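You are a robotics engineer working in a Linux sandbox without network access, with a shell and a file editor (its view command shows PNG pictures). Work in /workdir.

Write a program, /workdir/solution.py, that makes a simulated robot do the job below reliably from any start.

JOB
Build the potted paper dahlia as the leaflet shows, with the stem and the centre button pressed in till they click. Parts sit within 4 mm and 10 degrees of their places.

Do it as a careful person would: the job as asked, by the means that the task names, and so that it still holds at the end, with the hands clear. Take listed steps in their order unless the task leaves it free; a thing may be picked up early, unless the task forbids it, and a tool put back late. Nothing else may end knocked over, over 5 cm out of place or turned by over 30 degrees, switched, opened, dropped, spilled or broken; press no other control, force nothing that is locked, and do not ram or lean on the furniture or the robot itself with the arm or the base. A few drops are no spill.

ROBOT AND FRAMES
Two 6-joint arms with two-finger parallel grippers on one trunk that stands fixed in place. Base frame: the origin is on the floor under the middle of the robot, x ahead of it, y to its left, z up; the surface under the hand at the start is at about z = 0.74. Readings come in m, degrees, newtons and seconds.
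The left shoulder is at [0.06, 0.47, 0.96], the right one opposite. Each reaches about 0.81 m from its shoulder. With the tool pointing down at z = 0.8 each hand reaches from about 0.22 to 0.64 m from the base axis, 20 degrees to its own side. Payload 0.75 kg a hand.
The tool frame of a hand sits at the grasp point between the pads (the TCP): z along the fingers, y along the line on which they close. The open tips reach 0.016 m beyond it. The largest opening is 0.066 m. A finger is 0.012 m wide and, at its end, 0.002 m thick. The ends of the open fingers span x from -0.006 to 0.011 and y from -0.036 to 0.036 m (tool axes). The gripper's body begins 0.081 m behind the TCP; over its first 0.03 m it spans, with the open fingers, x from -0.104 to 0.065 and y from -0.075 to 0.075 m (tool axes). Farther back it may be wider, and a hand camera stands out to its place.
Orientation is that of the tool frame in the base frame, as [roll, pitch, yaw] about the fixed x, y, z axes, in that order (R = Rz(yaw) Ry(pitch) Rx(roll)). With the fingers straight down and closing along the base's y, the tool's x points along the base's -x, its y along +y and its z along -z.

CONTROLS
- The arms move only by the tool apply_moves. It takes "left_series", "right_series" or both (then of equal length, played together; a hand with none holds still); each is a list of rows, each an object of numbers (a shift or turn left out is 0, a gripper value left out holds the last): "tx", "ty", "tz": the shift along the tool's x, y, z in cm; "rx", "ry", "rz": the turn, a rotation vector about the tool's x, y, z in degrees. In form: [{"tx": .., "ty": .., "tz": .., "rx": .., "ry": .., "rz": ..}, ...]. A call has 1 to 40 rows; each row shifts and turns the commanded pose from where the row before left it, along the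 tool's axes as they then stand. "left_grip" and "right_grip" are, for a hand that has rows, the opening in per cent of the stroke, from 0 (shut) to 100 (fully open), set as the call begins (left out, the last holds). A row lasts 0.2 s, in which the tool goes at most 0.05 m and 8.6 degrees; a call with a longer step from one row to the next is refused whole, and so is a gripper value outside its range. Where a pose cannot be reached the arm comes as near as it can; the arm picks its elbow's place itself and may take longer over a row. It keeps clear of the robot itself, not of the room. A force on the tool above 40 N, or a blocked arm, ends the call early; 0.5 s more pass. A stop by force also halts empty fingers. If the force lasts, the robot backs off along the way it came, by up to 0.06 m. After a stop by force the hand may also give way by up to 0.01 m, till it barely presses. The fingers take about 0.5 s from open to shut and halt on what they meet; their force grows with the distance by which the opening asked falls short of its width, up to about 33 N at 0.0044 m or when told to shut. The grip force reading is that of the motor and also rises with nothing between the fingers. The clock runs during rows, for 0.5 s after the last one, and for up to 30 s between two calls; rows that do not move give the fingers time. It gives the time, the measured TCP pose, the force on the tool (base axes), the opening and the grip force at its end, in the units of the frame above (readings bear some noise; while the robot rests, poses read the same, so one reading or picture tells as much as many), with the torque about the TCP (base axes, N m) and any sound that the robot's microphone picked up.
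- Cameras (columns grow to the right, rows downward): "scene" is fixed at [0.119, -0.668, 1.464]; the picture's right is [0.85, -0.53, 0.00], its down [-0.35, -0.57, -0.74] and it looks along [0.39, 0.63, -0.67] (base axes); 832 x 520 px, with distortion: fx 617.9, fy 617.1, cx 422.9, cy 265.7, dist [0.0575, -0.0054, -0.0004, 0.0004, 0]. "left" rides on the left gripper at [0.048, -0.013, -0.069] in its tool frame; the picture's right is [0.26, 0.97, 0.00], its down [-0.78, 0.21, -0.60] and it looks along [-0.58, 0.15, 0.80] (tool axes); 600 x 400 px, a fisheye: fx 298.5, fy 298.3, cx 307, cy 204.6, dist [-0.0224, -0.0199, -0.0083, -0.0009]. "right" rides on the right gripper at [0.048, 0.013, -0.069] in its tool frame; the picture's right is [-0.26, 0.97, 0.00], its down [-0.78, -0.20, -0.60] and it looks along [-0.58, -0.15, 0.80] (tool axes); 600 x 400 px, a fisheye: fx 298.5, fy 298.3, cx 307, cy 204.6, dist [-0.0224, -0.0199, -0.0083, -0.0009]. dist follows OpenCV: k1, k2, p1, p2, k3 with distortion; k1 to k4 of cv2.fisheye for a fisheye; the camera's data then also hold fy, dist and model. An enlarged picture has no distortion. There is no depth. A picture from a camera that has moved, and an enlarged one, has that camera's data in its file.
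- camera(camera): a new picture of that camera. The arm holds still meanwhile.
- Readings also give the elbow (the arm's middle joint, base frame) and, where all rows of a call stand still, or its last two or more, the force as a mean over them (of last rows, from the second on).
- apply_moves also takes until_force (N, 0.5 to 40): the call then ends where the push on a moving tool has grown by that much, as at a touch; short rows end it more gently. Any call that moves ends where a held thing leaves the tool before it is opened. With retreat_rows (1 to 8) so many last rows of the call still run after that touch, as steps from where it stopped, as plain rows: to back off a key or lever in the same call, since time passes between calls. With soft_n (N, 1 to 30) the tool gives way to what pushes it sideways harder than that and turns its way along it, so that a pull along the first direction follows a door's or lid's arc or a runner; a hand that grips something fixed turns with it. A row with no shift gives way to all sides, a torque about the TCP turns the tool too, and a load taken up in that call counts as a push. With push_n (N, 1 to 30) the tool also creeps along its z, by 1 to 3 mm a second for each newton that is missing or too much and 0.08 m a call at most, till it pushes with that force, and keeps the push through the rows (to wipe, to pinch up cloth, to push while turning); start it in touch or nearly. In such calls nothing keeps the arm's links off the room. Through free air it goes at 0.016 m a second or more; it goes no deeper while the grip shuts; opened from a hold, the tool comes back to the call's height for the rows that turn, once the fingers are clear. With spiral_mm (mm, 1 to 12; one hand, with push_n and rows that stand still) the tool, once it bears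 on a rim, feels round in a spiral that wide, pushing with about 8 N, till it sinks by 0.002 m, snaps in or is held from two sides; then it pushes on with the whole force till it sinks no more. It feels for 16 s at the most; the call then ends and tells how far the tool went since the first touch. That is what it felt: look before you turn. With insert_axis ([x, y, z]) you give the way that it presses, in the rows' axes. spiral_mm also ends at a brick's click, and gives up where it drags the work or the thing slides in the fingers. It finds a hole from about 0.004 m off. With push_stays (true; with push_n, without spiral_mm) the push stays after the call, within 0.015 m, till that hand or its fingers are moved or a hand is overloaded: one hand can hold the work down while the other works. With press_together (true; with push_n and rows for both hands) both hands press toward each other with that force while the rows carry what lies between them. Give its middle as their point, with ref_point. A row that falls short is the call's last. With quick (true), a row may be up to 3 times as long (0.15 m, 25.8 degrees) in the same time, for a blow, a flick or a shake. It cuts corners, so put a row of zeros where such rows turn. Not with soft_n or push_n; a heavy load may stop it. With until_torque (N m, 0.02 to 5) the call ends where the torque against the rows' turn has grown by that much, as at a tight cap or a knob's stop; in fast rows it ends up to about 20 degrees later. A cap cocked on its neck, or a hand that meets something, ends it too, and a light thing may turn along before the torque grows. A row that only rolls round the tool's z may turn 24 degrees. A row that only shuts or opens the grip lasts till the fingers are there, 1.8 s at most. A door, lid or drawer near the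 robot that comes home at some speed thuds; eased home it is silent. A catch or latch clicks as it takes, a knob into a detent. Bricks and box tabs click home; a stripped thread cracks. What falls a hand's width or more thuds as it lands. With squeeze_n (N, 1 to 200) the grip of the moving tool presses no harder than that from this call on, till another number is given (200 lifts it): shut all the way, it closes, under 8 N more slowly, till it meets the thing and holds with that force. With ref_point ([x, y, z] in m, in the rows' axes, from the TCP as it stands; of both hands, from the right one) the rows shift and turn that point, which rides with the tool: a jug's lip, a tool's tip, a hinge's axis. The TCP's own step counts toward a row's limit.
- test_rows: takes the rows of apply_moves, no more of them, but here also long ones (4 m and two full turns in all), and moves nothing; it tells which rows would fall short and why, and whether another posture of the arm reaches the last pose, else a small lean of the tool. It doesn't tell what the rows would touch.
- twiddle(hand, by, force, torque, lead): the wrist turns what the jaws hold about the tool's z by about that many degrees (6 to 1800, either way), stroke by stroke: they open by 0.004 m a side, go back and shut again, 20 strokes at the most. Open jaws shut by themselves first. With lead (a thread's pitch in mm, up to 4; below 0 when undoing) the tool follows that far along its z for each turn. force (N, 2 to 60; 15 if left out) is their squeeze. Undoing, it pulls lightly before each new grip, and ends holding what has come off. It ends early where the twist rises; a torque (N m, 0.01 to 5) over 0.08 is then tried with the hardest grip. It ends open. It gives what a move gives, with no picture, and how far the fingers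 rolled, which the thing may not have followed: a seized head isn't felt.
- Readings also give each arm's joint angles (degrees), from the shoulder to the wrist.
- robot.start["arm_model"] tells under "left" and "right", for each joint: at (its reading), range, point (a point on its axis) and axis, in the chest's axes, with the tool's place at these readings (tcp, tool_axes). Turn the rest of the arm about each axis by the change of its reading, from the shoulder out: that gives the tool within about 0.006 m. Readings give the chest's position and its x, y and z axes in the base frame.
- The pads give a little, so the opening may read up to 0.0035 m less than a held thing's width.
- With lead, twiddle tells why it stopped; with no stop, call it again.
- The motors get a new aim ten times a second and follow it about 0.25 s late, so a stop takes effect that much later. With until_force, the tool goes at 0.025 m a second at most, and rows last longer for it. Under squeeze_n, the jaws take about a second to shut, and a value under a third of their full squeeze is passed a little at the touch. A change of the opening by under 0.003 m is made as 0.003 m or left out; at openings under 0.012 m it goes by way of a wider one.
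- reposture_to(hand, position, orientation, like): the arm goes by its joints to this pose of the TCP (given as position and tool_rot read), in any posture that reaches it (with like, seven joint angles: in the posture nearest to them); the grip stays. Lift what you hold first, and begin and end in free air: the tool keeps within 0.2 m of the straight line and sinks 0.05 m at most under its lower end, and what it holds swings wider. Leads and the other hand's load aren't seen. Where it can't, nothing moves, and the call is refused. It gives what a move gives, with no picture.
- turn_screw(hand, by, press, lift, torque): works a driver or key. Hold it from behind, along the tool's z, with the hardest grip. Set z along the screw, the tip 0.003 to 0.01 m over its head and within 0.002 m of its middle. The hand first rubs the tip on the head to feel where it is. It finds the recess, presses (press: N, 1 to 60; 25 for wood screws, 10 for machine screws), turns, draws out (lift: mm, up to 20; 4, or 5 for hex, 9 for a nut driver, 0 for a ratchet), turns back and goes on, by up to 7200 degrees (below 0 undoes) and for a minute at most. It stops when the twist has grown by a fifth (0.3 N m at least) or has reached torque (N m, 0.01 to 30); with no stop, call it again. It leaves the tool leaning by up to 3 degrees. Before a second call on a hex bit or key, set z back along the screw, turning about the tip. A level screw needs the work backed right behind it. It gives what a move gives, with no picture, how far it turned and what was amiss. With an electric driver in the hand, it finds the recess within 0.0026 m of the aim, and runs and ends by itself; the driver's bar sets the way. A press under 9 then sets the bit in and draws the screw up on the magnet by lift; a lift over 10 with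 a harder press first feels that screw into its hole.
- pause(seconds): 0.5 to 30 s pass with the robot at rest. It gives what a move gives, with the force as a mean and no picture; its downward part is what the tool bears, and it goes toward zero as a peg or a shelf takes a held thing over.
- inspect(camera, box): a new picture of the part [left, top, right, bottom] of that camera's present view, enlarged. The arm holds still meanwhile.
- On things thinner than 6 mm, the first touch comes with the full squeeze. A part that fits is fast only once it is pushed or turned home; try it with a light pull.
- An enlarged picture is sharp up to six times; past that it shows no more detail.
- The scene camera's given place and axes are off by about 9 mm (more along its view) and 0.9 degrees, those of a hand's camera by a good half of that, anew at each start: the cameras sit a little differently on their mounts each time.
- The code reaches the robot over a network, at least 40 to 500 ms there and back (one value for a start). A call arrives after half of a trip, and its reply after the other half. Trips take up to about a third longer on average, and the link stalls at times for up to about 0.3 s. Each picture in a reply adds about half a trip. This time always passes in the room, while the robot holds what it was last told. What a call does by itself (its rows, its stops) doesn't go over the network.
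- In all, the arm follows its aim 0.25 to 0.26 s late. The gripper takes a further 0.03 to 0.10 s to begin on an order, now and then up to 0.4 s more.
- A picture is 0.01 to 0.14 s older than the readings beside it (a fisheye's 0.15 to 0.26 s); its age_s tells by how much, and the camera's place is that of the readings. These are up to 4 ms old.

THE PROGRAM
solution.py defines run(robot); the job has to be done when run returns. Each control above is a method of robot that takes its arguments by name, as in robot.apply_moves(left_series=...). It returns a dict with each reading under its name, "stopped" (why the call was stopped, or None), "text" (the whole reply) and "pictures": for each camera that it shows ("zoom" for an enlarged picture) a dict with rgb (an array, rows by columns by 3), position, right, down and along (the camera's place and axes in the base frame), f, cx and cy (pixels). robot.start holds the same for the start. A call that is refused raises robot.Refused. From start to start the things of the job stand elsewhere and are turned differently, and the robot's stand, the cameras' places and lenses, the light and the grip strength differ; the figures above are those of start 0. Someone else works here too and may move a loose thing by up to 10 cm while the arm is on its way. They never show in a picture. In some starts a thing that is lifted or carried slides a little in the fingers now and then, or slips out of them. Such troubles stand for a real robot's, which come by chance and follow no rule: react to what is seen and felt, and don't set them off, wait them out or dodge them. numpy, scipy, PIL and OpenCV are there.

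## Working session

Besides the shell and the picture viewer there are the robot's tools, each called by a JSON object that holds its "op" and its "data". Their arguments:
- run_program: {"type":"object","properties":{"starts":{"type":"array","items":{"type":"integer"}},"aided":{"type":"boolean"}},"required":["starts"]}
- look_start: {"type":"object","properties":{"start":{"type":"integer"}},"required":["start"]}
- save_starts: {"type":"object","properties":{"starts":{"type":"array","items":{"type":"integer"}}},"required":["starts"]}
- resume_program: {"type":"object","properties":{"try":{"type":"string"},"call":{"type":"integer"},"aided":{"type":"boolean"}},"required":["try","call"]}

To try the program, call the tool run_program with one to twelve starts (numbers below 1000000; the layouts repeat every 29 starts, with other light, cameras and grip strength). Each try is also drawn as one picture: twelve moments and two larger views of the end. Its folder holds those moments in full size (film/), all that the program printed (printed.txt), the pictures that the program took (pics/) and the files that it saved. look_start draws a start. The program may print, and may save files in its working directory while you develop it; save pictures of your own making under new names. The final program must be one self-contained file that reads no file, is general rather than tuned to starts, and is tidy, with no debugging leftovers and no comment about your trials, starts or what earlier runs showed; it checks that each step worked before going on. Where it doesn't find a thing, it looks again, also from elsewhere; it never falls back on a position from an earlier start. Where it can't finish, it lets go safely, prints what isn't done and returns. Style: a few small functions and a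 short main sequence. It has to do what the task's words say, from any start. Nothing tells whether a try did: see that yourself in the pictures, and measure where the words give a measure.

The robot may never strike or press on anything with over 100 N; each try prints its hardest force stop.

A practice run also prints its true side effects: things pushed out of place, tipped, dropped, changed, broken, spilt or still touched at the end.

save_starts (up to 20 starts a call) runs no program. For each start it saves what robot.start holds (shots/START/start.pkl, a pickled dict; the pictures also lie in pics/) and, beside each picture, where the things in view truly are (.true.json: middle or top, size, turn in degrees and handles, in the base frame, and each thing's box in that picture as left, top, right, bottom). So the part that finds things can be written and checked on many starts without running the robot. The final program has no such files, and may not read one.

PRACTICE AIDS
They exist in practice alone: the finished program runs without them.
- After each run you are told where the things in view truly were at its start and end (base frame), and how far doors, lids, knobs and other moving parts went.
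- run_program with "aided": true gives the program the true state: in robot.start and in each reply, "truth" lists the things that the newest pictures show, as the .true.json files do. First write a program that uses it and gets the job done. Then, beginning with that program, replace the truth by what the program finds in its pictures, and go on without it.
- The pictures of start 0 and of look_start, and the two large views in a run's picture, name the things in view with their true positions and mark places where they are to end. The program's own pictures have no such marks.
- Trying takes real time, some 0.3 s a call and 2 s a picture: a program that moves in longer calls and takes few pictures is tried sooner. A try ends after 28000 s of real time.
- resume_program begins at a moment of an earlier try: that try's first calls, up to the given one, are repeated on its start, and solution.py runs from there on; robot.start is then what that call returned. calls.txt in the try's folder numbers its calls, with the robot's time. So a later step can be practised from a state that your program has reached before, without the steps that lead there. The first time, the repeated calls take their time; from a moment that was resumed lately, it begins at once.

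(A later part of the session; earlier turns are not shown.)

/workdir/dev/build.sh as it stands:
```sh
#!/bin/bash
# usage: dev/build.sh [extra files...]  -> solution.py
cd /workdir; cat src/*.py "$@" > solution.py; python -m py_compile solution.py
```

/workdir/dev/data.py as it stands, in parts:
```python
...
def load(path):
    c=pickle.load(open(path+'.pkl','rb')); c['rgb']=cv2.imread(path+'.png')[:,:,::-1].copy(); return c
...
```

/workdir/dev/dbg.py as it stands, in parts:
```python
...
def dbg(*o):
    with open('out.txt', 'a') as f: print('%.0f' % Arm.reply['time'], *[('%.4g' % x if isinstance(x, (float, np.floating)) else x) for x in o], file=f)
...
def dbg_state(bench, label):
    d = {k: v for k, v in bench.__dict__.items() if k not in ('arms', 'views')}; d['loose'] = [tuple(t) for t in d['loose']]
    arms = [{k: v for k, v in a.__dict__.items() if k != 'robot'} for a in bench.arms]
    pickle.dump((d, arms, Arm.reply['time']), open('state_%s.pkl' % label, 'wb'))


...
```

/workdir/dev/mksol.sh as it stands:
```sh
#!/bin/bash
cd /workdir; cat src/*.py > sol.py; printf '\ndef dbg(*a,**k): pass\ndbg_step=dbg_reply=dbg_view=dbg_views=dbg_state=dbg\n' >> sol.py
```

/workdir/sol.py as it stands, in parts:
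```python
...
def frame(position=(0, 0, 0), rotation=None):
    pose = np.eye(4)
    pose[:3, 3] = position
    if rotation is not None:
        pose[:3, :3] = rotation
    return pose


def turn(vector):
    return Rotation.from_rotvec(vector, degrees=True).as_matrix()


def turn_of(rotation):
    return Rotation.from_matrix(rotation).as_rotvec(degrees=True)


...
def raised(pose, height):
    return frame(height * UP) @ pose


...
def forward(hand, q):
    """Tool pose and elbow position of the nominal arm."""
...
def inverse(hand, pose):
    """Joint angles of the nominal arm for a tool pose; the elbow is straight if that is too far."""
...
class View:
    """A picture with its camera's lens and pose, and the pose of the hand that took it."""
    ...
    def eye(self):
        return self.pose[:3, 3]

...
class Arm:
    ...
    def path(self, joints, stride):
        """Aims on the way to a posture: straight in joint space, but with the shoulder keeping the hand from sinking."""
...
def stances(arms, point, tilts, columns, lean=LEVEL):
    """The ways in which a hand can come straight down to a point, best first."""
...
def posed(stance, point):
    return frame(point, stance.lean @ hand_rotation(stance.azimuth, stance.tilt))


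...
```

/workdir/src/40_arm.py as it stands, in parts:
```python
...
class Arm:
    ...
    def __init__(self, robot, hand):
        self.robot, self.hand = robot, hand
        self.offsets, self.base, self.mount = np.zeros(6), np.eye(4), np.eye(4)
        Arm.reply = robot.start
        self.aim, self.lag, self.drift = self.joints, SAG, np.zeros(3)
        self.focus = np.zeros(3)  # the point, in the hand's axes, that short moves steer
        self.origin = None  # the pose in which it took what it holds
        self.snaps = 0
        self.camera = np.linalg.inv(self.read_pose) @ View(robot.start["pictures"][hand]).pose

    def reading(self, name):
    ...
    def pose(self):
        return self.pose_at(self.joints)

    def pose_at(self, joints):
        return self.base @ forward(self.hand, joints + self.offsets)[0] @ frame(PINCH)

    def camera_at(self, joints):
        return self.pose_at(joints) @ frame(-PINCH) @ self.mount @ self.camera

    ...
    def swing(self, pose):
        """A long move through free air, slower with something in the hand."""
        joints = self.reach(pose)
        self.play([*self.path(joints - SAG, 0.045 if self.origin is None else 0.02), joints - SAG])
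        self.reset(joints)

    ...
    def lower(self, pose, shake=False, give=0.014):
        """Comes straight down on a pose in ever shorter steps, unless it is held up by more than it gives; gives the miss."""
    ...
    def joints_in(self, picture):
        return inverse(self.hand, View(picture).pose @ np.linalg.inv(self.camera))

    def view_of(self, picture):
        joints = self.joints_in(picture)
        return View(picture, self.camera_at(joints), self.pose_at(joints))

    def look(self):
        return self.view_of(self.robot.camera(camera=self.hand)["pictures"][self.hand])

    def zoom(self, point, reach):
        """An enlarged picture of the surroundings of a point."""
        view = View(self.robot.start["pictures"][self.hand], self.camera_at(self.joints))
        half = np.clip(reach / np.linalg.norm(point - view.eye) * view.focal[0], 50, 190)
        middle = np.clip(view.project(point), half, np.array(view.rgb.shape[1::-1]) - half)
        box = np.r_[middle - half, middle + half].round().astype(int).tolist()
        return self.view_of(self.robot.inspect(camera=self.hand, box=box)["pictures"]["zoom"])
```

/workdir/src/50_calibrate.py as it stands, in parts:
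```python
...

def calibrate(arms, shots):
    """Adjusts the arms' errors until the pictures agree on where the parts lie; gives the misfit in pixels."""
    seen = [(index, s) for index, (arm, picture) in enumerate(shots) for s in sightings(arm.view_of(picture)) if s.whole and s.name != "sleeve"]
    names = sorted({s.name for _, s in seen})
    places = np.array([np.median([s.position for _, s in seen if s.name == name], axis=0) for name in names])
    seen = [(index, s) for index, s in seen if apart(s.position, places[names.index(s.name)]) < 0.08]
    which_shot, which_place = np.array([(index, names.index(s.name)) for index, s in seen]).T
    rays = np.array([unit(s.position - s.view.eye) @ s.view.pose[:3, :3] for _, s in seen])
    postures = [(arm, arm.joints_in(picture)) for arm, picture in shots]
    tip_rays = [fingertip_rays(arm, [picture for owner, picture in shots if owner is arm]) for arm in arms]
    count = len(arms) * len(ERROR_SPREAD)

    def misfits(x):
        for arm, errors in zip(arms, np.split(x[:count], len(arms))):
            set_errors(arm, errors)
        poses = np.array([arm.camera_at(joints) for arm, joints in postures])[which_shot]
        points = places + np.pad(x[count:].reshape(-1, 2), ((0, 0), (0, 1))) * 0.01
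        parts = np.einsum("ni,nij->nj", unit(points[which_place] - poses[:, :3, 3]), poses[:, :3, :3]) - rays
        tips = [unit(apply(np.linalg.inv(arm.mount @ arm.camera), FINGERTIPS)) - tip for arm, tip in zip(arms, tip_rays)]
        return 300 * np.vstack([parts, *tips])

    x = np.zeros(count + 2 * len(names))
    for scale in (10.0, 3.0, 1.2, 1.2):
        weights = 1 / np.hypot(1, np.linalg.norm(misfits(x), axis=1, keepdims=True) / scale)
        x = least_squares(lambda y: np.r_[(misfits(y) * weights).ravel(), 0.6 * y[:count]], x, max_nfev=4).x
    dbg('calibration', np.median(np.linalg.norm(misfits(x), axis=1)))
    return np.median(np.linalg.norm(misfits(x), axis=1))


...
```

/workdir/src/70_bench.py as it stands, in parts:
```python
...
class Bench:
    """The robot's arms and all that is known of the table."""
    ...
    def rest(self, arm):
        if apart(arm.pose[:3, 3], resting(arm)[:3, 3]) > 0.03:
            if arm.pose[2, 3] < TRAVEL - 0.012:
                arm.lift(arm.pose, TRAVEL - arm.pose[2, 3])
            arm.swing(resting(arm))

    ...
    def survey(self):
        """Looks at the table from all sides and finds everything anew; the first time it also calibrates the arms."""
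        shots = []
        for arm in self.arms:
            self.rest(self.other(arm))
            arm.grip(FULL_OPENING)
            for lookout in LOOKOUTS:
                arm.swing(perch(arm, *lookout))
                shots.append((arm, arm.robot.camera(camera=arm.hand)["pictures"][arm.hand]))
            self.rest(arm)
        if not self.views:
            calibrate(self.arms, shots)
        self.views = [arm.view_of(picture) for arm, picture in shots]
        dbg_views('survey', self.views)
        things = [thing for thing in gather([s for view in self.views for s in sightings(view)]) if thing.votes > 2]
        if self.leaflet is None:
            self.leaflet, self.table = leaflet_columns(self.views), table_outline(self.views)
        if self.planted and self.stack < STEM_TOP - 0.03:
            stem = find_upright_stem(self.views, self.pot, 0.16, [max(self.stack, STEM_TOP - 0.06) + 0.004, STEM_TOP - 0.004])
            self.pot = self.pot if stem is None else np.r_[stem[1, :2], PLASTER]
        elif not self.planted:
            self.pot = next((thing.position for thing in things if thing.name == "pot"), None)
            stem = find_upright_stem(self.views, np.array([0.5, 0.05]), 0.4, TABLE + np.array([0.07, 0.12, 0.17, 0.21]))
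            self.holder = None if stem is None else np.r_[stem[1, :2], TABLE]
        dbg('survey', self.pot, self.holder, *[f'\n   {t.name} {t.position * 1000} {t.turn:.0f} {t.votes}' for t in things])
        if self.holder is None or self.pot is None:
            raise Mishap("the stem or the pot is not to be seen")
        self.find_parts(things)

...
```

{"op": "run_program", "data": {"starts": [95,103], "aided": true}}

```text
start 95: the program ran to its end; ended at 70 s after 56 calls; force stops 0; side effects: none; picture: runs/040_start95/film.png
truly, at the start (base frame, m): weighted clay pot middle [0.38, 0.092, 0.765], turned 6.0 degrees; felt soil disc middle [0.371, -0.028, 0.745], turned -114.0 degrees; stem sleeve middle [0.473, 0.078, 0.75], turned -79.0 degrees; large leaf pair middle [0.622, 0.278, 0.746], turned -102.0 degrees; stem sleeve middle [0.302, 0.038, 0.75], turned 82.0 degrees; small leaf pair middle [0.5, -0.161, 0.746], turned -97.0 degrees; stem sleeve middle [0.298, -0.027, 0.75], turned -159.0 degrees; star calyx middle [0.523, 0.272, 0.746], turned 102.0 degrees; crimson petal ring middle [0.362, 0.319, 0.745], turned -103.0 degrees; dark pink petal ring middle [0.61, -0.141, 0.746], turned 10.0 degrees; rose pink petal ring middle [0.346, -0.16, 0.748], turned -47.0 degrees; coral petal ring middle [0.502, 0.379, 0.749], turned -177.0 degrees; peach petal ring middle [0.487, -0.006, 0.749], turned -87.0 degrees; cream petal ring middle [0.501, 0.139, 0.749], turned -156.0 degrees; stamen ring middle [0.568, 0.039, 0.745], turned 165.0 degrees; flower stem middle [0.673, 0.145, 0.858], turned -12.0 degrees
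truly, at the end (base frame, m): weighted clay pot middle [0.38, 0.092, 0.765], turned 6.0 degrees; felt soil disc middle [0.371, -0.028, 0.745], turned -114.0 degrees; stem sleeve middle [0.473, 0.078, 0.75], turned -79.0 degrees; large leaf pair middle [0.622, 0.278, 0.746], turned -102.0 degrees; stem sleeve middle [0.302, 0.038, 0.75], turned 82.0 degrees; small leaf pair middle [0.5, -0.161, 0.746], turned -97.0 degrees; stem sleeve middle [0.298, -0.027, 0.75], turned -159.0 degrees; star calyx middle [0.523, 0.272, 0.746], turned 102.0 degrees; crimson petal ring middle [0.362, 0.319, 0.745], turned -103.0 degrees; dark pink petal ring middle [0.61, -0.141, 0.746], turned 10.0 degrees; rose pink petal ring middle [0.346, -0.16, 0.748], turned -47.0 degrees; coral petal ring middle [0.502, 0.379, 0.749], turned -177.0 degrees; peach petal ring middle [0.487, -0.006, 0.749], turned -87.0 degrees; cream petal ring middle [0.501, 0.139, 0.749], turned -156.0 degrees; stamen ring middle [0.568, 0.039, 0.745], turned 165.0 degrees; flower stem middle [0.673, 0.145, 0.858], turned -12.0 degrees
left start [ 46.68 -13.33 -69.96]
   [ 1.35 -0.17  1.04] [ 0.09 -0.14 -0.06] [ 0.65 -1.32 -0.31]   [ 1.28 -0.08  1.11] [ 0.09 -0.16 -0.06] [ 0.54 -1.3  -0.41]
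   [ 1.76 -0.66  0.72] [ 0.25 -0.02 -0.04] [ 1.2  -1.67  0.61]   [ 1.76 -0.66  0.72] [ 0.27 -0.02 -0.05] [ 1.22 -1.67  0.61]
   [1.83 0.18 1.12] [0.06 0.03 0.04] [ 1.47 -1.62  0.03]   [1.68 0.04 1.61] [0.05 0.01 0.02] [ 1.63 -1.62 -0.47]
   [ 1.42 -0.47  0.58] [ 0.04 -0.03  0.02] [ 0.54 -1.41  0.46]   [ 1.36 -0.47  0.65] [ 0.04 -0.04  0.01] [ 0.53 -1.4   0.36]
   [2.36 1.18 0.73] [ 0.06 -0.02 -0.05] [ 2.56 -0.85  0.27]   [2.32 1.18 0.83] [ 0.06 -0.01 -0.04] [ 2.56 -0.85  0.17]
right start [ 48.24  12.08 -69.26]
   [-1.04  0.29 -0.08] [ 0.05  0.06 -0.03] [-0.  -0.9 -0.4]   [-1.09  0.29  0.01] [ 0.05  0.06 -0.03] [-0.02 -0.91 -0.5 ]
   [-0.99  0.17 -0.19] [ 0.05  0.11 -0.03] [ 0.04 -0.71 -0.48]   [-0.99  0.17 -0.19] [ 0.05  0.11 -0.02] [ 0.03 -0.71 -0.48]
   [-1.13  0.71  1.01] [ 0.17 -0.01 -0.01] [ 0.05 -0.65 -1.43]   [-1.13  0.71  1.01] [ 0.17 -0.01 -0.01] [ 0.04 -0.65 -1.43]
   [-1.04  0.45 -0.09] [ 0.11  0.07 -0.01] [ 0.3  -0.74 -0.56]   [-1.11  0.45 -0.01] [ 0.12  0.07 -0.01] [ 0.29 -0.75 -0.66]
   [-0.61  0.84  0.06] [ 0.2   0.08 -0.04] [-0.49 -0.53 -0.28]   [-0.64  0.94  0.15] [ 0.19  0.08 -0.04] [-0.49 -0.64 -0.38]

start 103: the program ran to its end; ended at 64 s after 56 calls; force stops 0; side effects: none; picture: runs/040_start103/film.png
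truly, at the start (base frame, m): weighted clay pot middle [0.445, 0.125, 0.765], turned -90.0 degrees; felt soil disc middle [0.295, 0.091, 0.745], turned 179.0 degrees; stem sleeve middle [0.376, 0.171, 0.75], turned -13.0 degrees; large leaf pair middle [0.592, 0.316, 0.746], turned 120.0 degrees; stem sleeve middle [0.272, 0.147, 0.75], turned -116.0 degrees; small leaf pair middle [0.601, -0.04, 0.746], turned -96.0 degrees; stem sleeve middle [0.458, -0.041, 0.75], turned 128.0 degrees; star calyx middle [0.559, 0.096, 0.746], turned 83.0 degrees; crimson petal ring middle [0.291, 0.375, 0.745], turned -87.0 degrees; dark pink petal ring middle [0.498, -0.145, 0.746], turned -103.0 degrees; rose pink petal ring middle [0.266, -0.032, 0.748], turned 91.0 degrees; coral petal ring middle [0.445, 0.404, 0.749], turned -17.0 degrees; peach petal ring middle [0.527, 0.008, 0.749], turned -3.0 degrees; cream petal ring middle [0.451, 0.295, 0.749], turned 83.0 degrees; stamen ring middle [0.465, -0.001, 0.745], turned 180.0 degrees; flower stem middle [0.626, 0.183, 0.858], turned 0.0 degrees
truly, at the end (base frame, m): weighted clay pot middle [0.445, 0.125, 0.765], turned -90.0 degrees; felt soil disc middle [0.295, 0.091, 0.745], turned 179.0 degrees; stem sleeve middle [0.376, 0.171, 0.75], turned -13.0 degrees; large leaf pair middle [0.592, 0.316, 0.746], turned 120.0 degrees; stem sleeve middle [0.272, 0.147, 0.75], turned -116.0 degrees; small leaf pair middle [0.601, -0.04, 0.746], turned -96.0 degrees; stem sleeve middle [0.458, -0.041, 0.75], turned 128.0 degrees; star calyx middle [0.559, 0.096, 0.746], turned 83.0 degrees; crimson petal ring middle [0.291, 0.375, 0.745], turned -87.0 degrees; dark pink petal ring middle [0.498, -0.145, 0.746], turned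 -103.0 degrees; rose pink petal ring middle [0.266, -0.032, 0.748], turned 91.0 degrees; coral petal ring middle [0.445, 0.404, 0.749], turned -17.0 degrees; peach petal ring middle [0.527, 0.008, 0.749], turned -3.0 degrees; cream petal ring middle [0.451, 0.295, 0.749], turned 83.0 degrees; stamen ring middle [0.465, -0.001, 0.745], turned 180.0 degrees; flower stem middle [0.626, 0.183, 0.858], turned 0.0 degrees
left start [ 47.11 -12.33 -69.47]
   [ 0.23 -1.32 -0.01] [-0.08  0.23  0.02] [ 1.33 -0.23  0.12]   [ 0.1  -1.35  0.04] [-0.09  0.23  0.01] [ 1.32 -0.12  0.02]
   [ 0.48 -1.32 -0.09] [-0.09  0.2   0.01] [ 1.24 -0.47  0.49]   [ 0.41 -1.31 -0.01] [-0.09  0.2   0.  ] [ 1.24 -0.48  0.39]
   [ 0.52 -1.11  0.39] [-0.12  0.2  -0.05] [ 1.32 -0.09  0.01]   [ 0.47 -1.11  0.47] [-0.13  0.2  -0.06] [ 1.3  -0.11 -0.08]
   [ 0.11 -1.38 -0.05] [-0.08  0.15 -0.05] [ 1.21 -0.31  0.2 ]   [ 0.05 -1.38  0.02] [-0.09  0.16 -0.05] [ 1.2  -0.32  0.11]
   [ 1.4  -0.88  0.1 ] [-0.23  0.18 -0.05] [1.56 0.67 0.49]   [ 1.36 -0.88  0.19] [-0.24  0.18 -0.05] [1.56 0.67 0.39]
right start [ 47.76  12.   -69.16]
   [-0.7   0.8  -0.25] [-0.15  0.06 -0.04] [ 0.85 -0.9  -0.12]   [-0.74  0.8  -0.16] [-0.15  0.06 -0.04] [ 0.84 -0.9  -0.22]
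   [-0.25  0.69 -0.29] [-0.16  0.02 -0.08] [ 0.95 -0.46  0.03]   [-0.32  0.68 -0.22] [-0.16  0.02 -0.08] [ 0.95 -0.46 -0.07]
   [-0.37  1.01 -0.23] [-0.24  0.08 -0.06] [ 0.84 -1.19 -0.04]   [-0.37  1.01 -0.23] [-0.24  0.08 -0.06] [ 0.84 -1.19 -0.04]
   [-0.45  0.67 -0.33] [-0.16  0.02 -0.06] [ 0.95 -0.51 -0.05]   [-0.51  0.67 -0.25] [-0.15  0.02 -0.06] [ 0.94 -0.52 -0.15]
   [ 0.28  1.04 -0.28] [-0.26  0.13 -0.07] [ 0.2  -1.52  0.29]   [ 0.28  1.04 -0.28] [-0.24  0.14 -0.07] [ 0.22 -1.49  0.29]
```

```bash
cd /workdir && dev/mksol.sh; python - <<'P'
import pickle,glob,numpy as np
f=sorted(glob.glob('runs/005_start0/left_*.pkl'))[0]
d=pickle.load(open(f,'rb')); print(type(d)); 
print({k:(v if k not in('extra','truth') else None) for k,v in d.items()} if isinstance(d,dict) else d)
print({k:v for k,v in d.get('extra',{}).items() if k!='truth'})
P
cat runs/039_start95/pics/000_left.json; ls runs/039_start95/pics | sed -n '20,24p'; cat dev/e5.py | head -40
```

```text
<class 'dict'>
{'position': array([0.2969, 0.0819, 0.9515]), 'right': array([-0.4982, -0.8536,  0.1526]), 'down': array([-0.865 ,  0.5013, -0.0198]), 'along': array([-0.0597, -0.1419, -0.9881]), 'f': 298.5, 'cx': 307.0, 'cy': 204.6, 'fy': 298.3, 'dist': array([-0.0224, -0.0199, -0.0083, -0.0009]), 'model': 'fisheye', 'age_s': 0.19, 'extra': None, 'truth': None}
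{'pose': (array([0.2928, 0.069 , 0.8676]), array([[ 0.5807829 , -0.66669387,  0.46713008],
       [-0.52293927, -0.74532043, -0.41356013],
       [ 0.6238796 , -0.00409201, -0.78150976]])), 'q': array([  66.33908588,   14.84906868,  119.90484958,  -59.17178118,
         17.75707807, -102.5769744 ]), 'cmd': array([  66.31441523,   14.558805  ,  119.9584108 ,  -59.44186493,
         17.34045226, -102.58451628]), 'F': [1.2, -0.3, 2.4]}
{"position": [0.3258, 0.1763, 1.0962], "right": [-0.2521, 0.9676, 0.0137], "down": [0.783, 0.1957, 0.5905], "along": [0.5687, 0.1596, -0.8069], "f": 298.5, "cx": 307.0, "cy": 204.6, "fy": 298.3, "dist": [-0.0224, -0.0199, -0.0083, -0.0009], "model": "fisheye", "age_s": 0.208}031_left.png
034_left.json
034_left.png
038_left.json
038_left.png
def run(robot):
    np.set_printoptions(precision=2,suppress=True,linewidth=200)
    h='left'; a=Arm(robot,h)
    p0=np.array([0.33,0.2,1.04]); a.rep(ik(h,p0,tool(azim(h,p0)+15,35)))
    p0=np.array([0.520,0.04,1.03]); R=tool(azim(h,p0)+15,35)
    a.go(p0,R); log=[]
    def mv(cmd,n):
        q=qbest(a.r,h); c0=a.q.copy(); rows=a.rows_to([fk(h,c0+(cmd-c0)*k/n) for k in range(1,n+1)]); a.q=cmd.copy(); a.send(rows)
        q2=qbest(a.r,h); log.append((q,cmd.copy(),q2,n)); print(n,'dcmd',cmd-c0,'moved',q2-q,'lag',q2-cmd)
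    mid=np.array([0,1.25,.6,0,0,0])
    for n in (1,5):
        mv(qbest(a.r,h)-mid,5); mv(a.q,1)
        for j,d in ((1,.9),(1,-.9),(1,-.9),(1,.9),(2,.45),(2,-.9),(2,.45)):
            mv(a.q+np.eye(6)[j]*d,n)
    for j in (3,4):
        for d in [.15]*5+[-.15]*8: mv(a.q+np.eye(6)[j]*d,1)
    pickle.dump(log,open('log.pkl','wb'))
```

```bash
cd /workdir && cat > dev/t55.py <<'P'
import sys; sys.path.insert(0,'/workdir'); from sol import *
import pickle,glob
np.set_printoptions(precision=2,suppress=True,linewidth=200)
for s in (0,2,7):
  for h in ('left','right'):
    T=[];C=[];Q=[]
    for f in sorted(glob.glob(f'runs/005_start{s}/{h}_*.pkl')):
        d=pickle.load(open(f,'rb')); d['rgb']=None
        T.append(frame(*d['extra']['pose'])); C.append(View(d).pose); Q.append(d['extra']['q'])
    T=np.array(T);C=np.array(C)
    M0=np.linalg.inv(T[0])@C[0]
    def res(x,mode):
        M=M0@frame(x[:3]/1000,turn(x[3:6])); out=[]
        for t,c in zip(T,C):
            if mode==1: t=frame(t[:3,3]+x[6:9]/1000,t[:3,:3])
            if mode==2: t=frame(t[:3,3]+x[6:9]/1000,turn(x[9:12])@t[:3,:3])
            if mode==3: t=frame(x[6:9]/1000,turn(x[9:12]))@t
            if mode==4: t=forward(h,inverse(h,t)+x[6:12])[0]
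            e=c@np.linalg.inv(M); out.append(np.r_[(e-t)[:3,3]*1000,turn_of(e[:3,:3]@t[:3,:3].T)*3])
        return np.array(out).ravel()
    for mode in range(5):
        r=least_squares(res,np.zeros(12),args=(mode,)); print(s,h,mode,r.fun.reshape(-1,6).std(axis=0),r.x[6:],(M0@frame(r.x[:3]/1000))[:3,3]*1000)
P
python dev/t55.py
```

```text
0 left 0 [0.37 0.35 0.24 0.14 0.11 0.18] [0. 0. 0. 0. 0. 0.] [ 48.31 -12.54 -68.92]
0 left 1 [0.2  0.23 0.26 0.14 0.11 0.18] [ 0.57 -0.62 -0.61  0.    0.    0.  ] [ 47.9  -12.61 -69.75]
0 left 2 [0.2  0.23 0.26 0.11 0.1  0.17] [ 0.57 -0.62 -0.61  0.04 -0.07  0.  ] [ 47.92 -12.7  -69.71]
0 left 3 [0.22 0.21 0.27 0.13 0.1  0.18] [ 0.93 -0.04 -0.79  0.03 -0.02  0.  ] [ 47.87 -12.66 -69.7 ]
0 left 4 [0.28 0.25 0.28 0.14 0.14 0.17] [ 0.02  0.11 -0.05 -0.03 -0.08 -0.03] [ 48.14 -12.69 -69.54]
0 right 0 [0.18 0.22 0.35 0.18 0.13 0.18] [0. 0. 0. 0. 0. 0.] [ 47.24  12.43 -68.96]
0 right 1 [0.17 0.2  0.34 0.18 0.13 0.18] [-0.26 -0.12 -0.52  0.    0.    0.  ] [ 47.65  12.51 -69.34]
0 right 2 [0.17 0.2  0.34 0.14 0.13 0.17] [-0.26 -0.12 -0.52 -0.01 -0.08 -0.05] [ 47.71  12.57 -69.29]
0 right 3 [0.17 0.2  0.34 0.16 0.13 0.18] [ 0.01 -0.04 -0.65  0.   -0.02 -0.  ] [ 47.68  12.51 -69.37]
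0 right 4 [0.14 0.19 0.35 0.16 0.13 0.13] [ 0.03 -0.05  0.11 -0.07 -0.08 -0.75] [ 47.35  13.19 -69.03]
2 left 0 [0.38 0.33 0.75 0.32 0.23 0.24] [0. 0. 0. 0. 0. 0.] [ 46.79 -12.67 -69.46]
2 left 1 [0.22 0.21 0.68 0.32 0.23 0.24] [-0.83  0.93  0.    0.    0.    0.  ] [ 47.77 -12.69 -68.98]
2 left 2 [0.22 0.21 0.68 0.25 0.22 0.24] [-0.83  0.93  0.   -0.01  0.17 -0.06] [ 47.67 -12.53 -69.09]
2 left 3 [0.24 0.21 0.67 0.27 0.22 0.24] [-2.17  0.69  0.47 -0.02  0.08 -0.01] [ 47.78 -12.59 -69.09]
2 left 4 [0.31 0.25 0.73 0.28 0.23 0.25] [-0.03 -0.09  0.16  0.09 -0.    0.16] [ 47.44 -12.42 -69.42]
2 right 0 [0.21 0.26 0.36 0.19 0.11 0.26] [0. 0. 0. 0. 0. 0.] [ 47.76  12.76 -68.74]
2 right 1 [0.18 0.23 0.36 0.19 0.11 0.26] [ 0.19 -0.06 -0.8   0.    0.    0.  ] [ 47.99  12.62 -69.51]
2 right 2 [0.18 0.23 0.36 0.12 0.11 0.27] [ 0.19 -0.06 -0.8  -0.07  0.09 -0.12] [ 47.89  12.59 -69.58]
2 right 3 [0.15 0.24 0.31 0.12 0.11 0.27] [-1.38 -0.86 -0.24 -0.05  0.11 -0.01] [ 47.81  12.41 -69.57]
2 right 4 [0.15 0.25 0.31 0.17 0.1  0.21] [-0.02  0.11 -0.   -0.05 -0.04 -0.68] [ 47.74  13.13 -69.53]
7 left 0 [0.48 0.23 0.38 0.16 0.14 0.4 ] [0. 0. 0. 0. 0. 0.] [ 48.65 -12.29 -68.5 ]
7 left 1 [0.24 0.25 0.33 0.16 0.14 0.4 ] [ 0.21 -1.02 -0.2   0.    0.    0.  ] [ 48.02 -12.76 -69.01]
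7 left 2 [0.24 0.25 0.33 0.16 0.13 0.4 ] [ 0.21 -1.02 -0.2   0.02  0.04  0.04] [ 47.99 -12.73 -69.04]
7 left 3 [0.24 0.21 0.26 0.16 0.15 0.4 ] [-0.35  0.29 -0.41  0.08  0.03 -0.  ] [ 48.05 -12.91 -69.2 ]
7 left 4 [0.34 0.25 0.3  0.15 0.18 0.34] [ 0.03  0.11 -0.05  0.06 -0.08 -0.36] [ 48.45 -12.85 -69.09]
7 right 0 [0.22 0.28 0.48 0.19 0.17 0.18] [0. 0. 0. 0. 0. 0.] [ 47.15  12.35 -68.87]
7 right 1 [0.19 0.18 0.46 0.19 0.17 0.18] [-0.55 -0.06 -0.72  0.    0.    0.  ] [ 47.78  12.6  -69.38]
7 right 2 [0.19 0.18 0.46 0.15 0.16 0.17] [-0.55 -0.06 -0.72 -0.07  0.07 -0.03] [ 47.69  12.6  -69.45]
7 right 3 [0.19 0.19 0.45 0.17 0.16 0.18] [-0.66 -0.55 -0.6  -0.04  0.01 -0.03] [ 47.68  12.59 -69.26]
7 right 4 [0.23 0.2  0.48 0.15 0.16 0.18] [0.02 0.01 0.05 0.02 0.02 2.44] [ 47.97  10.5  -69.24]
```

```bash
cd /workdir && python - <<'P'
import sys; sys.path.insert(0,'dev'); from ed import *
sub('src/40_arm.py',
('''        self.camera = np.linalg.inv(self.read_pose) @ View(robot.start["pictures"][hand]).pose
''','''        self.shots = [(self.read_pose, robot.start["pictures"][hand])]  # whole pictures, each with the pose that was read
        self.camera, self.bias = np.linalg.inv(self.read_pose) @ View(self.shots[0][1]).pose, np.zeros(3)
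'''),
('''        return inverse(self.hand, View(picture).pose @ np.linalg.inv(self.camera))
''','''        return inverse(self.hand, frame(self.bias) @ View(picture).pose @ np.linalg.inv(self.camera))
'''),
('''    def look(self):
        return self.view_of(self.robot.camera(camera=self.hand)["pictures"][self.hand])
''','''    def shoot(self):
        self.shots.append((self.read_pose, self.robot.camera(camera=self.hand)["pictures"][self.hand]))
        return self.shots[-1][1]

    def look(self):
        return self.view_of(self.shoot())
'''),
('''View(self.robot.start["pictures"][self.hand], self.camera_at(self.joints))''','''View(self.shots[0][1], self.camera_at(self.joints))'''))
sub('src/50_calibrate.py',
('''def calibrate(arms, shots):
    """Adjusts the arms' errors until the pictures agree on where the parts lie; gives the misfit in pixels."""
''','''def match_readings(arm):
    """Finds the camera's given place on the hand, and the small shift by which the hand's readings are off from its pictures."""
    hands, cameras = np.array([(pose, View(picture).pose) for pose, picture in arm.shots]).swapaxes(0, 1)
    terms = np.vstack([*(np.c_[hand[:3, :3], -np.eye(3)] for hand in hands), 0.3 * np.eye(6)[3:]])
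    place, arm.bias = np.linalg.lstsq(terms, np.r_[(cameras - hands)[:, :3, 3].ravel(), 0, 0, 0], rcond=None)[0].reshape(2, 3)
    arm.camera = frame(place, Rotation.from_matrix((np.linalg.inv(hands) @ cameras)[1:, :3, :3]).mean().as_matrix())
    dbg('readings', place * 1000, arm.bias * 1000)


def calibrate(arms, shots):
    """Adjusts the arms' errors until the pictures agree on where the parts lie."""
    for arm in arms:
        match_readings(arm)
'''),
('''    return np.median(np.linalg.norm(misfits(x), axis=1))
''',''))
sub('src/70_bench.py',('''shots.append((arm, arm.robot.camera(camera=arm.hand)["pictures"][arm.hand]))''','''shots.append((arm, arm.shoot()))'''))
sub('dev/dbg.py',("if k != 'robot'}","if k not in ('robot', 'shots')}"))
P
cat dev/resume.py
cat > dev/e27.py <<'P'

def run(robot):
    np.set_printoptions(precision=2, suppress=True)
    bench = Bench(robot)
    bench.survey()
    for arm in bench.arms:
        print(arm.hand, 'cam', arm.camera[:3, 3] * 1000, arm.bias * 1000, *[(arm.pose_at(arm.joints_in(pic)) - arm.pose_at(inverse(arm.hand, pose)))[:3, 3] * 1000 for pose, pic in arm.shots])
        for way in stances([arm], bench.top, (30, 64), bench.leaflet)[::12][:5]:
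            arm.swing(raised(posed(way, bench.top), 0.06))
            arm.lower(raised(posed(way, bench.top), 0.05))
            view = arm.zoom(bench.top, 0.03)
            print('  ', round(way.azimuth), way.tilt, (view.hand - arm.pose)[:3, 3] * 1000, turn_of(view.hand[:3, :3] @ arm.pose[:3, :3].T))
        bench.rest(arm)
P
dev/build.sh dev/dbg.py dev/e27.py
```

```text
def restore(path):
    def init(self, robot):
        d, arms, _ = pickle.load(open(path, 'rb'))
        class R: start = FIRST
        self.__dict__.update(d); self.loose = [Thing(*t) for t in d['loose']]; self.views = [None]; self.arms = []
        for a in arms:
            arm = Arm.__new__(Arm); arm.__dict__.update(a); arm.robot = robot; self.arms.append(arm)
        Arm.reply = robot.start; robot.start['pictures'] = FIRST['pictures']
        survey = self.survey
        def first(): self.survey = survey
        self.survey = first
    Bench.__init__ = init
```

{"op": "run_program", "data": {"starts": [95,103], "aided": true}}

```text
start 95: the program crashed; ended at 164 s after 114 calls; force stops 0; side effects: none; picture: runs/041_start95/film.png
truly, at the start (base frame, m): weighted clay pot middle [0.38, 0.092, 0.765], turned 6.0 degrees; felt soil disc middle [0.371, -0.028, 0.745], turned -114.0 degrees; stem sleeve middle [0.473, 0.078, 0.75], turned -79.0 degrees; large leaf pair middle [0.622, 0.278, 0.746], turned -102.0 degrees; stem sleeve middle [0.302, 0.038, 0.75], turned 82.0 degrees; small leaf pair middle [0.5, -0.161, 0.746], turned -97.0 degrees; stem sleeve middle [0.298, -0.027, 0.75], turned -159.0 degrees; star calyx middle [0.523, 0.272, 0.746], turned 102.0 degrees; crimson petal ring middle [0.362, 0.319, 0.745], turned -103.0 degrees; dark pink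 petal ring middle [0.61, -0.141, 0.746], turned 10.0 degrees; rose pink petal ring middle [0.346, -0.16, 0.748], turned -47.0 degrees; coral petal ring middle [0.502, 0.379, 0.749], turned -177.0 degrees; peach petal ring middle [0.487, -0.006, 0.749], turned -87.0 degrees; cream petal ring middle [0.501, 0.139, 0.749], turned -156.0 degrees; stamen ring middle [0.568, 0.039, 0.745], turned 165.0 degrees; flower stem middle [0.673, 0.145, 0.858], turned -12.0 degrees
truly, at the end (base frame, m): weighted clay pot middle [0.38, 0.092, 0.765], turned 6.0 degrees; felt soil disc middle [0.371, -0.028, 0.745], turned -114.0 degrees; stem sleeve middle [0.473, 0.078, 0.75], turned -79.0 degrees; large leaf pair middle [0.622, 0.278, 0.746], turned -102.0 degrees; stem sleeve middle [0.302, 0.038, 0.75], turned 82.0 degrees; small leaf pair middle [0.5, -0.161, 0.746], turned -97.0 degrees; stem sleeve middle [0.298, -0.027, 0.75], turned -159.0 degrees; star calyx middle [0.523, 0.272, 0.746], turned 102.0 degrees; crimson petal ring middle [0.362, 0.319, 0.745], turned -103.0 degrees; dark pink petal ring middle [0.61, -0.141, 0.746], turned 10.0 degrees; rose pink petal ring middle [0.346, -0.16, 0.748], turned -47.0 degrees; coral petal ring middle [0.502, 0.379, 0.749], turned -177.0 degrees; peach petal ring middle [0.487, -0.006, 0.749], turned -87.0 degrees; cream petal ring middle [0.501, 0.139, 0.749], turned -156.0 degrees; stamen ring middle [0.568, 0.039, 0.745], turned 165.0 degrees; flower stem middle [0.673, 0.145, 0.858], turned -12.0 degrees
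left cam [ 47.77 -12.74 -69.48] [-1.1   0.47 -0.23] [-0.06 -0.03  0.22] [-0.15 -0.04 -0.25] [-0.24 -0.02 -0.14] [ 0.12  0.08 -0.02] [0.13 0.18 0.15] [-0.01 -0.16  0.08] [-0.07 -0.16 -0.01] [ 0.06  0.16 -0.08] [ 0.13  0.02 -0.03] [0.06 0.16 0.1 ]
   -21 30 [-0.03  0.01 -0.32] [-0.03 -0.02 -0.06]
   -12 30 [-0.01  0.26 -0.21] [ 0.   -0.06 -0.04]
   -3 30 [ 0.03  0.05 -0.14] [ 0.   -0.05 -0.02]
   -109 30 [-0.17  0.07 -0.19] [0.06 0.05 0.01]
   -127 30 [-0.12  0.28  0.08] [0.03 0.01 0.01]
right cam [ 47.8   12.59 -69.1 ] [ 0.44  0.46 -0.18] [0.08 0.05 0.02] [0.11 0.09 0.01] [-0.08  0.22 -0.12] [-0.07  0.03  0.03] [ 0.2  -0.05 -0.17] [-0.16 -0.15  0.09] [-0.08  0.24  0.11] [ 0.05 -0.13 -0.12] [-0.02  0.02  0.17] [-0.19  0.05 -0.  ]
   50 30 [0.27 0.24 0.29] [-0.03 -0.01 -0.03]
Traceback (most recent call last):
  File "solution.py", line 1754, in run
    arm.lower(raised(posed(way, bench.top), 0.05))
    ~~~~~~~~~^^^^^^^^^^^^^^^^^^^^^^^^^^^^^^^^^^^^^
  File "solution.py", line 709, in lower
    self.lead(raised(pose, 0.02), pose)
    ~~~~~~~~~^^^^^^^^^^^^^^^^^^^^^^^^^^
  File "solution.py", line 704, in lead
    self.lag = SAG - FRICTION * np.clip((self.reach(end) - self.reach(start)) / 0.3, -1, 1)
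                                                           ~~~~~~~~~~^^^^^^^
  File "solution.py", line 638, in reach
    raise Mishap(f"the {self.hand} arm does not reach there")
<run_path>.Mishap: the right arm does not reach there

start 103: the program ran to its end; ended at 161 s after 122 calls; force stops 0; side effects: none; picture: runs/041_start103/film.png
truly, at the start (base frame, m): weighted clay pot middle [0.445, 0.125, 0.765], turned -90.0 degrees; felt soil disc middle [0.295, 0.091, 0.745], turned 179.0 degrees; stem sleeve middle [0.376, 0.171, 0.75], turned -13.0 degrees; large leaf pair middle [0.592, 0.316, 0.746], turned 120.0 degrees; stem sleeve middle [0.272, 0.147, 0.75], turned -116.0 degrees; small leaf pair middle [0.601, -0.04, 0.746], turned -96.0 degrees; stem sleeve middle [0.458, -0.041, 0.75], turned 128.0 degrees; star calyx middle [0.559, 0.096, 0.746], turned 83.0 degrees; crimson petal ring middle [0.291, 0.375, 0.745], turned -87.0 degrees; dark pink petal ring middle [0.498, -0.145, 0.746], turned -103.0 degrees; rose pink petal ring middle [0.266, -0.032, 0.748], turned 91.0 degrees; coral petal ring middle [0.445, 0.404, 0.749], turned -17.0 degrees; peach petal ring middle [0.527, 0.008, 0.749], turned -3.0 degrees; cream petal ring middle [0.451, 0.295, 0.749], turned 83.0 degrees; stamen ring middle [0.465, -0.001, 0.745], turned 180.0 degrees; flower stem middle [0.626, 0.183, 0.858], turned 0.0 degrees
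truly, at the end (base frame, m): weighted clay pot middle [0.445, 0.125, 0.765], turned -90.0 degrees; felt soil disc middle [0.295, 0.091, 0.745], turned 179.0 degrees; stem sleeve middle [0.376, 0.171, 0.75], turned -13.0 degrees; large leaf pair middle [0.592, 0.316, 0.746], turned 120.0 degrees; stem sleeve middle [0.272, 0.147, 0.75], turned -116.0 degrees; small leaf pair middle [0.601, -0.04, 0.746], turned -96.0 degrees; stem sleeve middle [0.458, -0.041, 0.75], turned 128.0 degrees; star calyx middle [0.559, 0.096, 0.746], turned 83.0 degrees; crimson petal ring middle [0.291, 0.375, 0.745], turned -87.0 degrees; dark pink petal ring middle [0.498, -0.145, 0.746], turned -103.0 degrees; rose pink petal ring middle [0.266, -0.032, 0.748], turned 91.0 degrees; coral petal ring middle [0.445, 0.404, 0.749], turned -17.0 degrees; peach petal ring middle [0.527, 0.008, 0.749], turned -3.0 degrees; cream petal ring middle [0.451, 0.295, 0.749], turned 83.0 degrees; stamen ring middle [0.465, -0.001, 0.745], turned 180.0 degrees; flower stem middle [0.626, 0.183, 0.858], turned 0.0 degrees
left cam [ 47.75 -12.74 -69.06] [-0.71 -0.57 -0.52] [ 0.18 -0.44 -0.03] [ 0.37  0.25 -0.09] [ 0.12  0.11 -0.  ] [-0.04  0.19  0.08] [-0.16 -0.08 -0.09] [-0.19 -0.08  0.08] [ 0.15 -0.45  0.24] [ 0.14 -0.39  0.06] [-0.16  0.14 -0.03] [ 0.14 -0.06 -0.1 ]
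   -13 30 [ 0.15 -0.17  0.01] [-0.05  0.01  0.02]
   -4 30 [-0.15  0.01  0.01] [-0.03  0.01  0.04]
   5 30 [-0.28 -0.21 -0.26] [-0.04  0.01 -0.02]
   20 30 [-0.11 -0.22  0.01] [-0.06 -0.01 -0.03]
   38 30 [-0.17 -0.46 -0.11] [-0.08  0.03 -0.05]
right cam [ 47.98  12.51 -69.74] [-0.16  0.39  0.44] [ 0.2  -0.48  0.  ] [0.06 0.13 0.04] [-0.14 -0.17  0.07] [ 0.16 -0.21 -0.35] [-0.13 -0.02 -0.16] [0.13 0.06 0.44] [-0.15 -0.27  0.2 ] [-0.03 -0.05  0.05] [-0.06  0.06 -0.01] [ 0.33  0.02 -0.2 ]
   86 64 [0.08 0.08 0.04] [-0.03 -0.01 -0.02]
   95 64 [ 0.17 -0.04  0.37] [-0.13 -0.03  0.02]
```

```bash
cd /workdir && python - <<'P'
import glob,re,numpy as np
rows=[]
for f in sorted(glob.glob('runs/03[469]_start*/out.txt')):
    L=open(f).read().split('\n')
    for i,l in enumerate(L):
        m=re.match(r'\d+ (\d+)_in shows ([\d.]+) T TRUE (\w+) \[(.*?)\] yaw \S+ tilt (\d+)',l)
        if m:
            rel=re.search(r'release \w+ \S+ \[(.*)\]',L[i+1])
            rows.append((float(m[2]),f.split('/')[1],m[1],m[3],m[4],int(m[5]),rel[1] if rel else L[i+1][:40]))
s=np.array([r[0] for r in rows]); print(len(s),np.histogram(s,[0,.5,.8,1,1.1,1.2,1.25,1.3,1.35,1.4,1.45,1.6])[0])
for r in sorted(rows):
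    z=None
    try: z=float(r[6].split()[2])
    except: pass
    if 0.8<r[0]<1.4 or (z is not None and z>3): print(r)
P
grep -n -A32 "=== thread cream" runs/039_start97/out.txt | cut -c1-170 | head -50
```

```text
466 [ 10  10   7   2   4   1   3   1   1   6 421]
(0.8122, '039_start95', '254', 'rose', '382  90 980', 12, '2907 MISHAP a part does not go on the st')
(0.9196, '039_start95', '294', 'coral', '383  90 981', 16, '3304 295_hold shows 1.817 through 1.09 m')
(0.9429, '039_start95', '297', 'coral', '383  90 981', 17, '3330 298_hold shows 1.816 through 1.059 ')
(0.9736, '039_start95', '291', 'coral', '382  90 980', 17, '3280 292_hold shows 1.804 through 1.095 ')
(0.9785, '039_start95', '059', 'large', '382  91 975', 16, '752 060_hold shows 1.808 through 1.31 mo')
(0.9925, '039_start95', '303', 'coral', '383  90 981', 17, '3384 MISHAP a part does not go on the st')
(0.9991, '039_start95', '288', 'coral', '383  89 979', 18, '3247 289_hold shows 1.783 through 1.064 ')
(1.044, '034_start39', '031', 'felt', '496  61 975', 19, '433 032_hold shows 1.454 through 1.295 m')
(1.051, '034_start45', '171', 'stamen', '446 124 976', 17, '2460 172_hold shows 1.57 through 1.122 m')
(1.129, '034_start45', '169', 'stamen', '447 123 975', 16, '2436 170_hold shows 1.53 through 1.091 m')
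(1.155, '039_start87', '042', 'large', '352 -54 975', 15, '699 043_hold shows 1.87 through 1.287 mo')
(1.159, '034_start45', '175', 'stamen', '446 123 975', 16, '2508 MISHAP a part does not go on the st')
(1.178, '034_start45', '165', 'stamen', '446 124 975', 17, '2383 166_hold shows 1.551 through 1.164 ')
(1.213, '034_start32', '071', 'calyx', '435  69 974', 13, '-0.58 -0.86 -0.28')
(1.267, '039_start95', '047', 'felt', '380  92 974', 14, '-0.33  0.07 -0.09')
(1.272, '039_start97', '124', 'cream', '494  64 979', 19, ' 2.96 -2.74 14.07')
(1.279, '034_start47', '085', 'sleeve', '461  57 965', 3, ' 0.87  0.38 -0.59')
(1.327, '034_start43', '066', 'sleeve', '460 -69 964', 1, '-0.23  1.14 -0.58')
(1.388, '034_start47', '154', 'cream', '461  57 973', 1, '0.5  0.63 1.23')
(1.413, '034_start45', '199', 'stamen', '446 124 974', 14, ' 1.53 -0.39  3.96')
(1.483, '036_start60', '176', 'stamen', '508  79 969', 1, ' 2.28 -0.39  3.82')
190:1433 === thread cream ring left -66 30 -60.63 30 0.1625 0.1375
191-1445 115_top shows 1.42 off [0.4 0.5 0. ]
192-1447 116_seated name peach ring turn 142.5 off 0.7468 T TRUE peach [494  61 945] yaw 99.0 tilt 0
193-1469 117_hover name cream ring shows 2.333 off [-5.82  2.77 -0.47] T TRUE cream [586 228 749] yaw -63.0 tilt 0
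194-1480 gripped 0.0175 [ 1.66 -0.7   2.57]
195-1484 118_hold shows 1.862 through 1.167 moved [ 1.46 -1.25 -0.04] at [ 4.3   0.36 -1.48] T TRUE cream [582 230 783] yaw -59.0 tilt 1
196-1484 119_petals turn 24.59 off 4.463 T TRUE cream [582 230 783] yaw -59.0 tilt 1
197-1491 turn 34.45 390 0.0741
198-1500 120_hold shows 1.376 through 0.8205 moved [ 0.91 -2.25 -2.28] at [5.27 0.49 1.7 ] T TRUE cream [495  60 995] yaw -41.0 tilt 22
199-1500 121_petals turn 29.69 off 15.81 T TRUE cream [495  61 995] yaw -41.0 tilt 22
200-1500 shifted [-0.    0.   15.81]
201-1504 turn 50.25 390 0.3376
202-1525 entry [ 1.2  -1.2   3.93]
203-1533 122_hold shows 1.523 through 0.8972 moved [-0.1  -0.47  0.04] at [5.68 0.66 1.9 ] T TRUE cream [ 493   62 1003] yaw -58.0 tilt 19
204-1533 123_petals turn 29.66 off 0.5666 T TRUE cream [ 493   62 1003] yaw -58.0 tilt 19
205-1546 entry [-0.29  0.86 -0.85]
206-1547 124_in shows 1.272 T TRUE cream [494  64 979] yaw -57.0 tilt 19
207-1552 release True 1.073 [ 2.96 -2.74 14.07]
208-1558 === thread stamen ring right 84.55 40 59.08 40 0.9042 1.222
209-1569 125_top shows 1.444 off [-0.7 -5.3  0. ]
210-1570 126_seated name cream ring turn 165 off -20.52 T TRUE peach [494  58 945] yaw 99.0 tilt 0
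211-1598 regrip (np.float64(42.84213393504476), 40) 0.0068 [0.11 0.38 3.27]
212-1605 regrip (np.float64(42.84213393504476), 40) 0.0068 [-0.44  0.05 -0.93]
213-1623 127_top shows 1.451 off [0.  0.3 0. ]
214-1624 128_seated name cream ring turn 165 off -20.87 T TRUE peach [494  58 945] yaw 99.0 tilt 0
215-1652 regrip (np.float64(42.85811938425209), 40) 0.0065 [-1.34 -1.02 -0.47]
216-1657 regrip (np.float64(42.85811938425209), 40) 0.0065 [-0.    0.24  1.08]
217-1674 129_top shows 1.455 off [ 0.  -0.2  0. ]
218-1676 130_seated name cream ring turn 165 off -19.32 T TRUE peach [494  58 945] yaw 99.0 tilt 0
219-1704 regrip (np.float64(42.84746363554147), 40) 0.0068 [-0.6  -0.43 -0.96]
220-1708 regrip (np.float64(42.84746363554147), 40) 0.0065 [-0.43  0.29 -0.83]
221-1726 131_top shows 1.467 off [-0.2  0.1  0. ]
222-1727 132_seated name cream ring turn 165 off -19.15 T TRUE peach [493  58 945] yaw 99.0 tilt 0
--
240:1956 === thread cream ring left -112.5 30 -90.98 30 0.3973 0.2375
241-1997 156_top shows 1.418 off [0.4 1.9 0. ]
242-1999 157_seated name peach ring turn 142.5 off 1.079 T TRUE peach [494  58 945] yaw 99.0 tilt 0
243-2021 158_hover name cream ring shows 2.323 off [-0.34  0.79  0.97] T TRUE cream [307 104 749] yaw -171.0 tilt 0
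244-2031 gripped 0.0163 [ 0.93 -1.9   1.58]
245-2034 159_hold shows 1.626 through 0.8769 moved [ 0.54 -1.27 -3.11] at [ 2.52  0.47 -0.11] T TRUE cream [305 107 787] yaw -179.0 tilt 1
246-2034 160_petals turn 9.793 off -10.28 T TRUE cream [305 107 787] yaw -179.0 tilt 1
247-2042 turn 21.18 390 0.147
248-2052 161_hold shows 1.903 through 1.172 moved [0.07 0.13 1.48] at [ 3.17  0.35 -1.44] T TRUE cream [494  61 995] yaw -149.0 tilt 2
249-2052 162_petals turn 30 off -0.05724 T TRUE cream [494  61 995] yaw -149.0 tilt 2
250-2063 entry [-0.78 -0.57 -0.44]
251-2064 163_in shows 1.491 T TRUE cream [493  59 978] yaw -149.0 tilt 2
252-2069 release True -0.3723 [-0.58 -0.09  0.19]
253-2075 MISHAP the stamen ring is not to be seen
254-2157 survey [0.49 0.06 0.79] [0.61 0.13 0.74] 
255-   button [530.52 328.85 758.  ] 0 8
```

```bash
cd /workdir && cat > dev/t56.py <<'P'
import glob,re,numpy as np,collections,sys
np.set_printoptions(precision=1,suppress=True)
D=collections.defaultdict(list)
for f in sorted(sum([glob.glob(f'runs/{p}_start*/out.txt') for p in sys.argv[1:]],[])):
    for blk in open(f).read().split('=== ')[1:]:
        if not blk.startswith('thread'): continue
        name=blk.split()[1]
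        g=re.findall(r'gripped (\S+) \[(.*)\]',blk); h=re.findall(r'_hold shows (\S+) through (\S+) moved \[(.*?)\] at \[(.*?)\](?: T .* tilt (\d+))?',blk)
        e=re.findall(r'entry \[(.*)\]',blk)
        if len(h)<2: continue
        v=lambda s:np.array(s.split(),float)
        a=v(h[0][3]); c,s=np.cos(np.radians(30)),np.sin(np.radians(30))
        D[name].append([*v(g[-1][1]),a[0]*c+a[2]*s,a[0]*s-a[2]*c,float(h[1][4] or 0),len(e),np.hypot(*v(e[0])[:2]) if e else 0,v(e[0])[2] if e else 0])
print('name n | grip miss sd xy, mean z | ahead mean sd | depth mean sd min | tilt>8 | multi-entry | entry xy, z mean')
for k,r in D.items():
    r=np.array(r); print('%-8s %3d'%(k,len(r)),r[:,:2].std(0),'%.1f'%r[:,2].mean(),'| %.1f %.1f | %.1f %.1f %.1f |'%(r[:,3].mean(),r[:,3].std(),r[:,4].mean(),r[:,4].std(),r[:,4].min()),(r[:,5]>8).sum(),(r[:,6]>1).sum(),'| %.2f %.2f'%(r[:,7].mean(),r[:,8].mean()))
P
python dev/t56.py 034 036 039
```

```text
name n | grip miss sd xy, mean z | ahead mean sd | depth mean sd min | tilt>8 | multi-entry | entry xy, z mean
felt      31 [0.8 0.8] 0.1 | 2.1 0.8 | 9.1 1.0 6.9 | 0 2 | 0.71 0.74
sleeve    93 [0.7 0.8] -0.3 | 2.7 1.2 | 13.1 1.1 11.3 | 0 8 | 0.80 0.27
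large     32 [0.8 0.8] 0.3 | 2.3 1.6 | 7.8 1.1 4.8 | 0 7 | 0.93 0.90
small     31 [0.6 0.7] 0.1 | 2.7 1.2 | 7.6 1.0 4.6 | 0 5 | 0.71 0.98
calyx     31 [0.8 0.8] 0.4 | 2.2 1.0 | 7.3 0.9 5.0 | 0 3 | 0.89 0.69
crimson   31 [0.7 0.8] 1.0 | 2.2 0.9 | 6.0 0.7 4.6 | 0 5 | 0.98 0.24
dark      31 [0.6 0.8] 1.0 | 2.2 1.3 | 5.6 0.7 3.9 | 0 3 | 0.75 0.37
rose      34 [0.9 1.2] 1.0 | 2.0 1.1 | 5.2 0.8 3.7 | 0 11 | 1.08 1.26
coral     32 [0.8 0.6] 1.4 | 1.4 1.0 | 4.9 0.8 3.0 | 0 8 | 0.94 0.79
peach     31 [0.7 1.1] 1.3 | 1.5 0.9 | 3.9 0.8 1.9 | 0 4 | 0.76 0.89
cream     32 [0.8 1. ] 1.4 | 1.2 1.1 | 3.6 0.9 1.4 | 1 9 | 1.15 0.96
stamen    31 [0.8 0.8] -0.3 | 3.0 1.1 | 8.0 0.7 6.3 | 0 5 | 0.84 0.45
button    30 [0.8 0.8] 0.1 | 2.5 1.0 | 11.6 1.0 10.4 | 0 6 | 1.29 1.43
```

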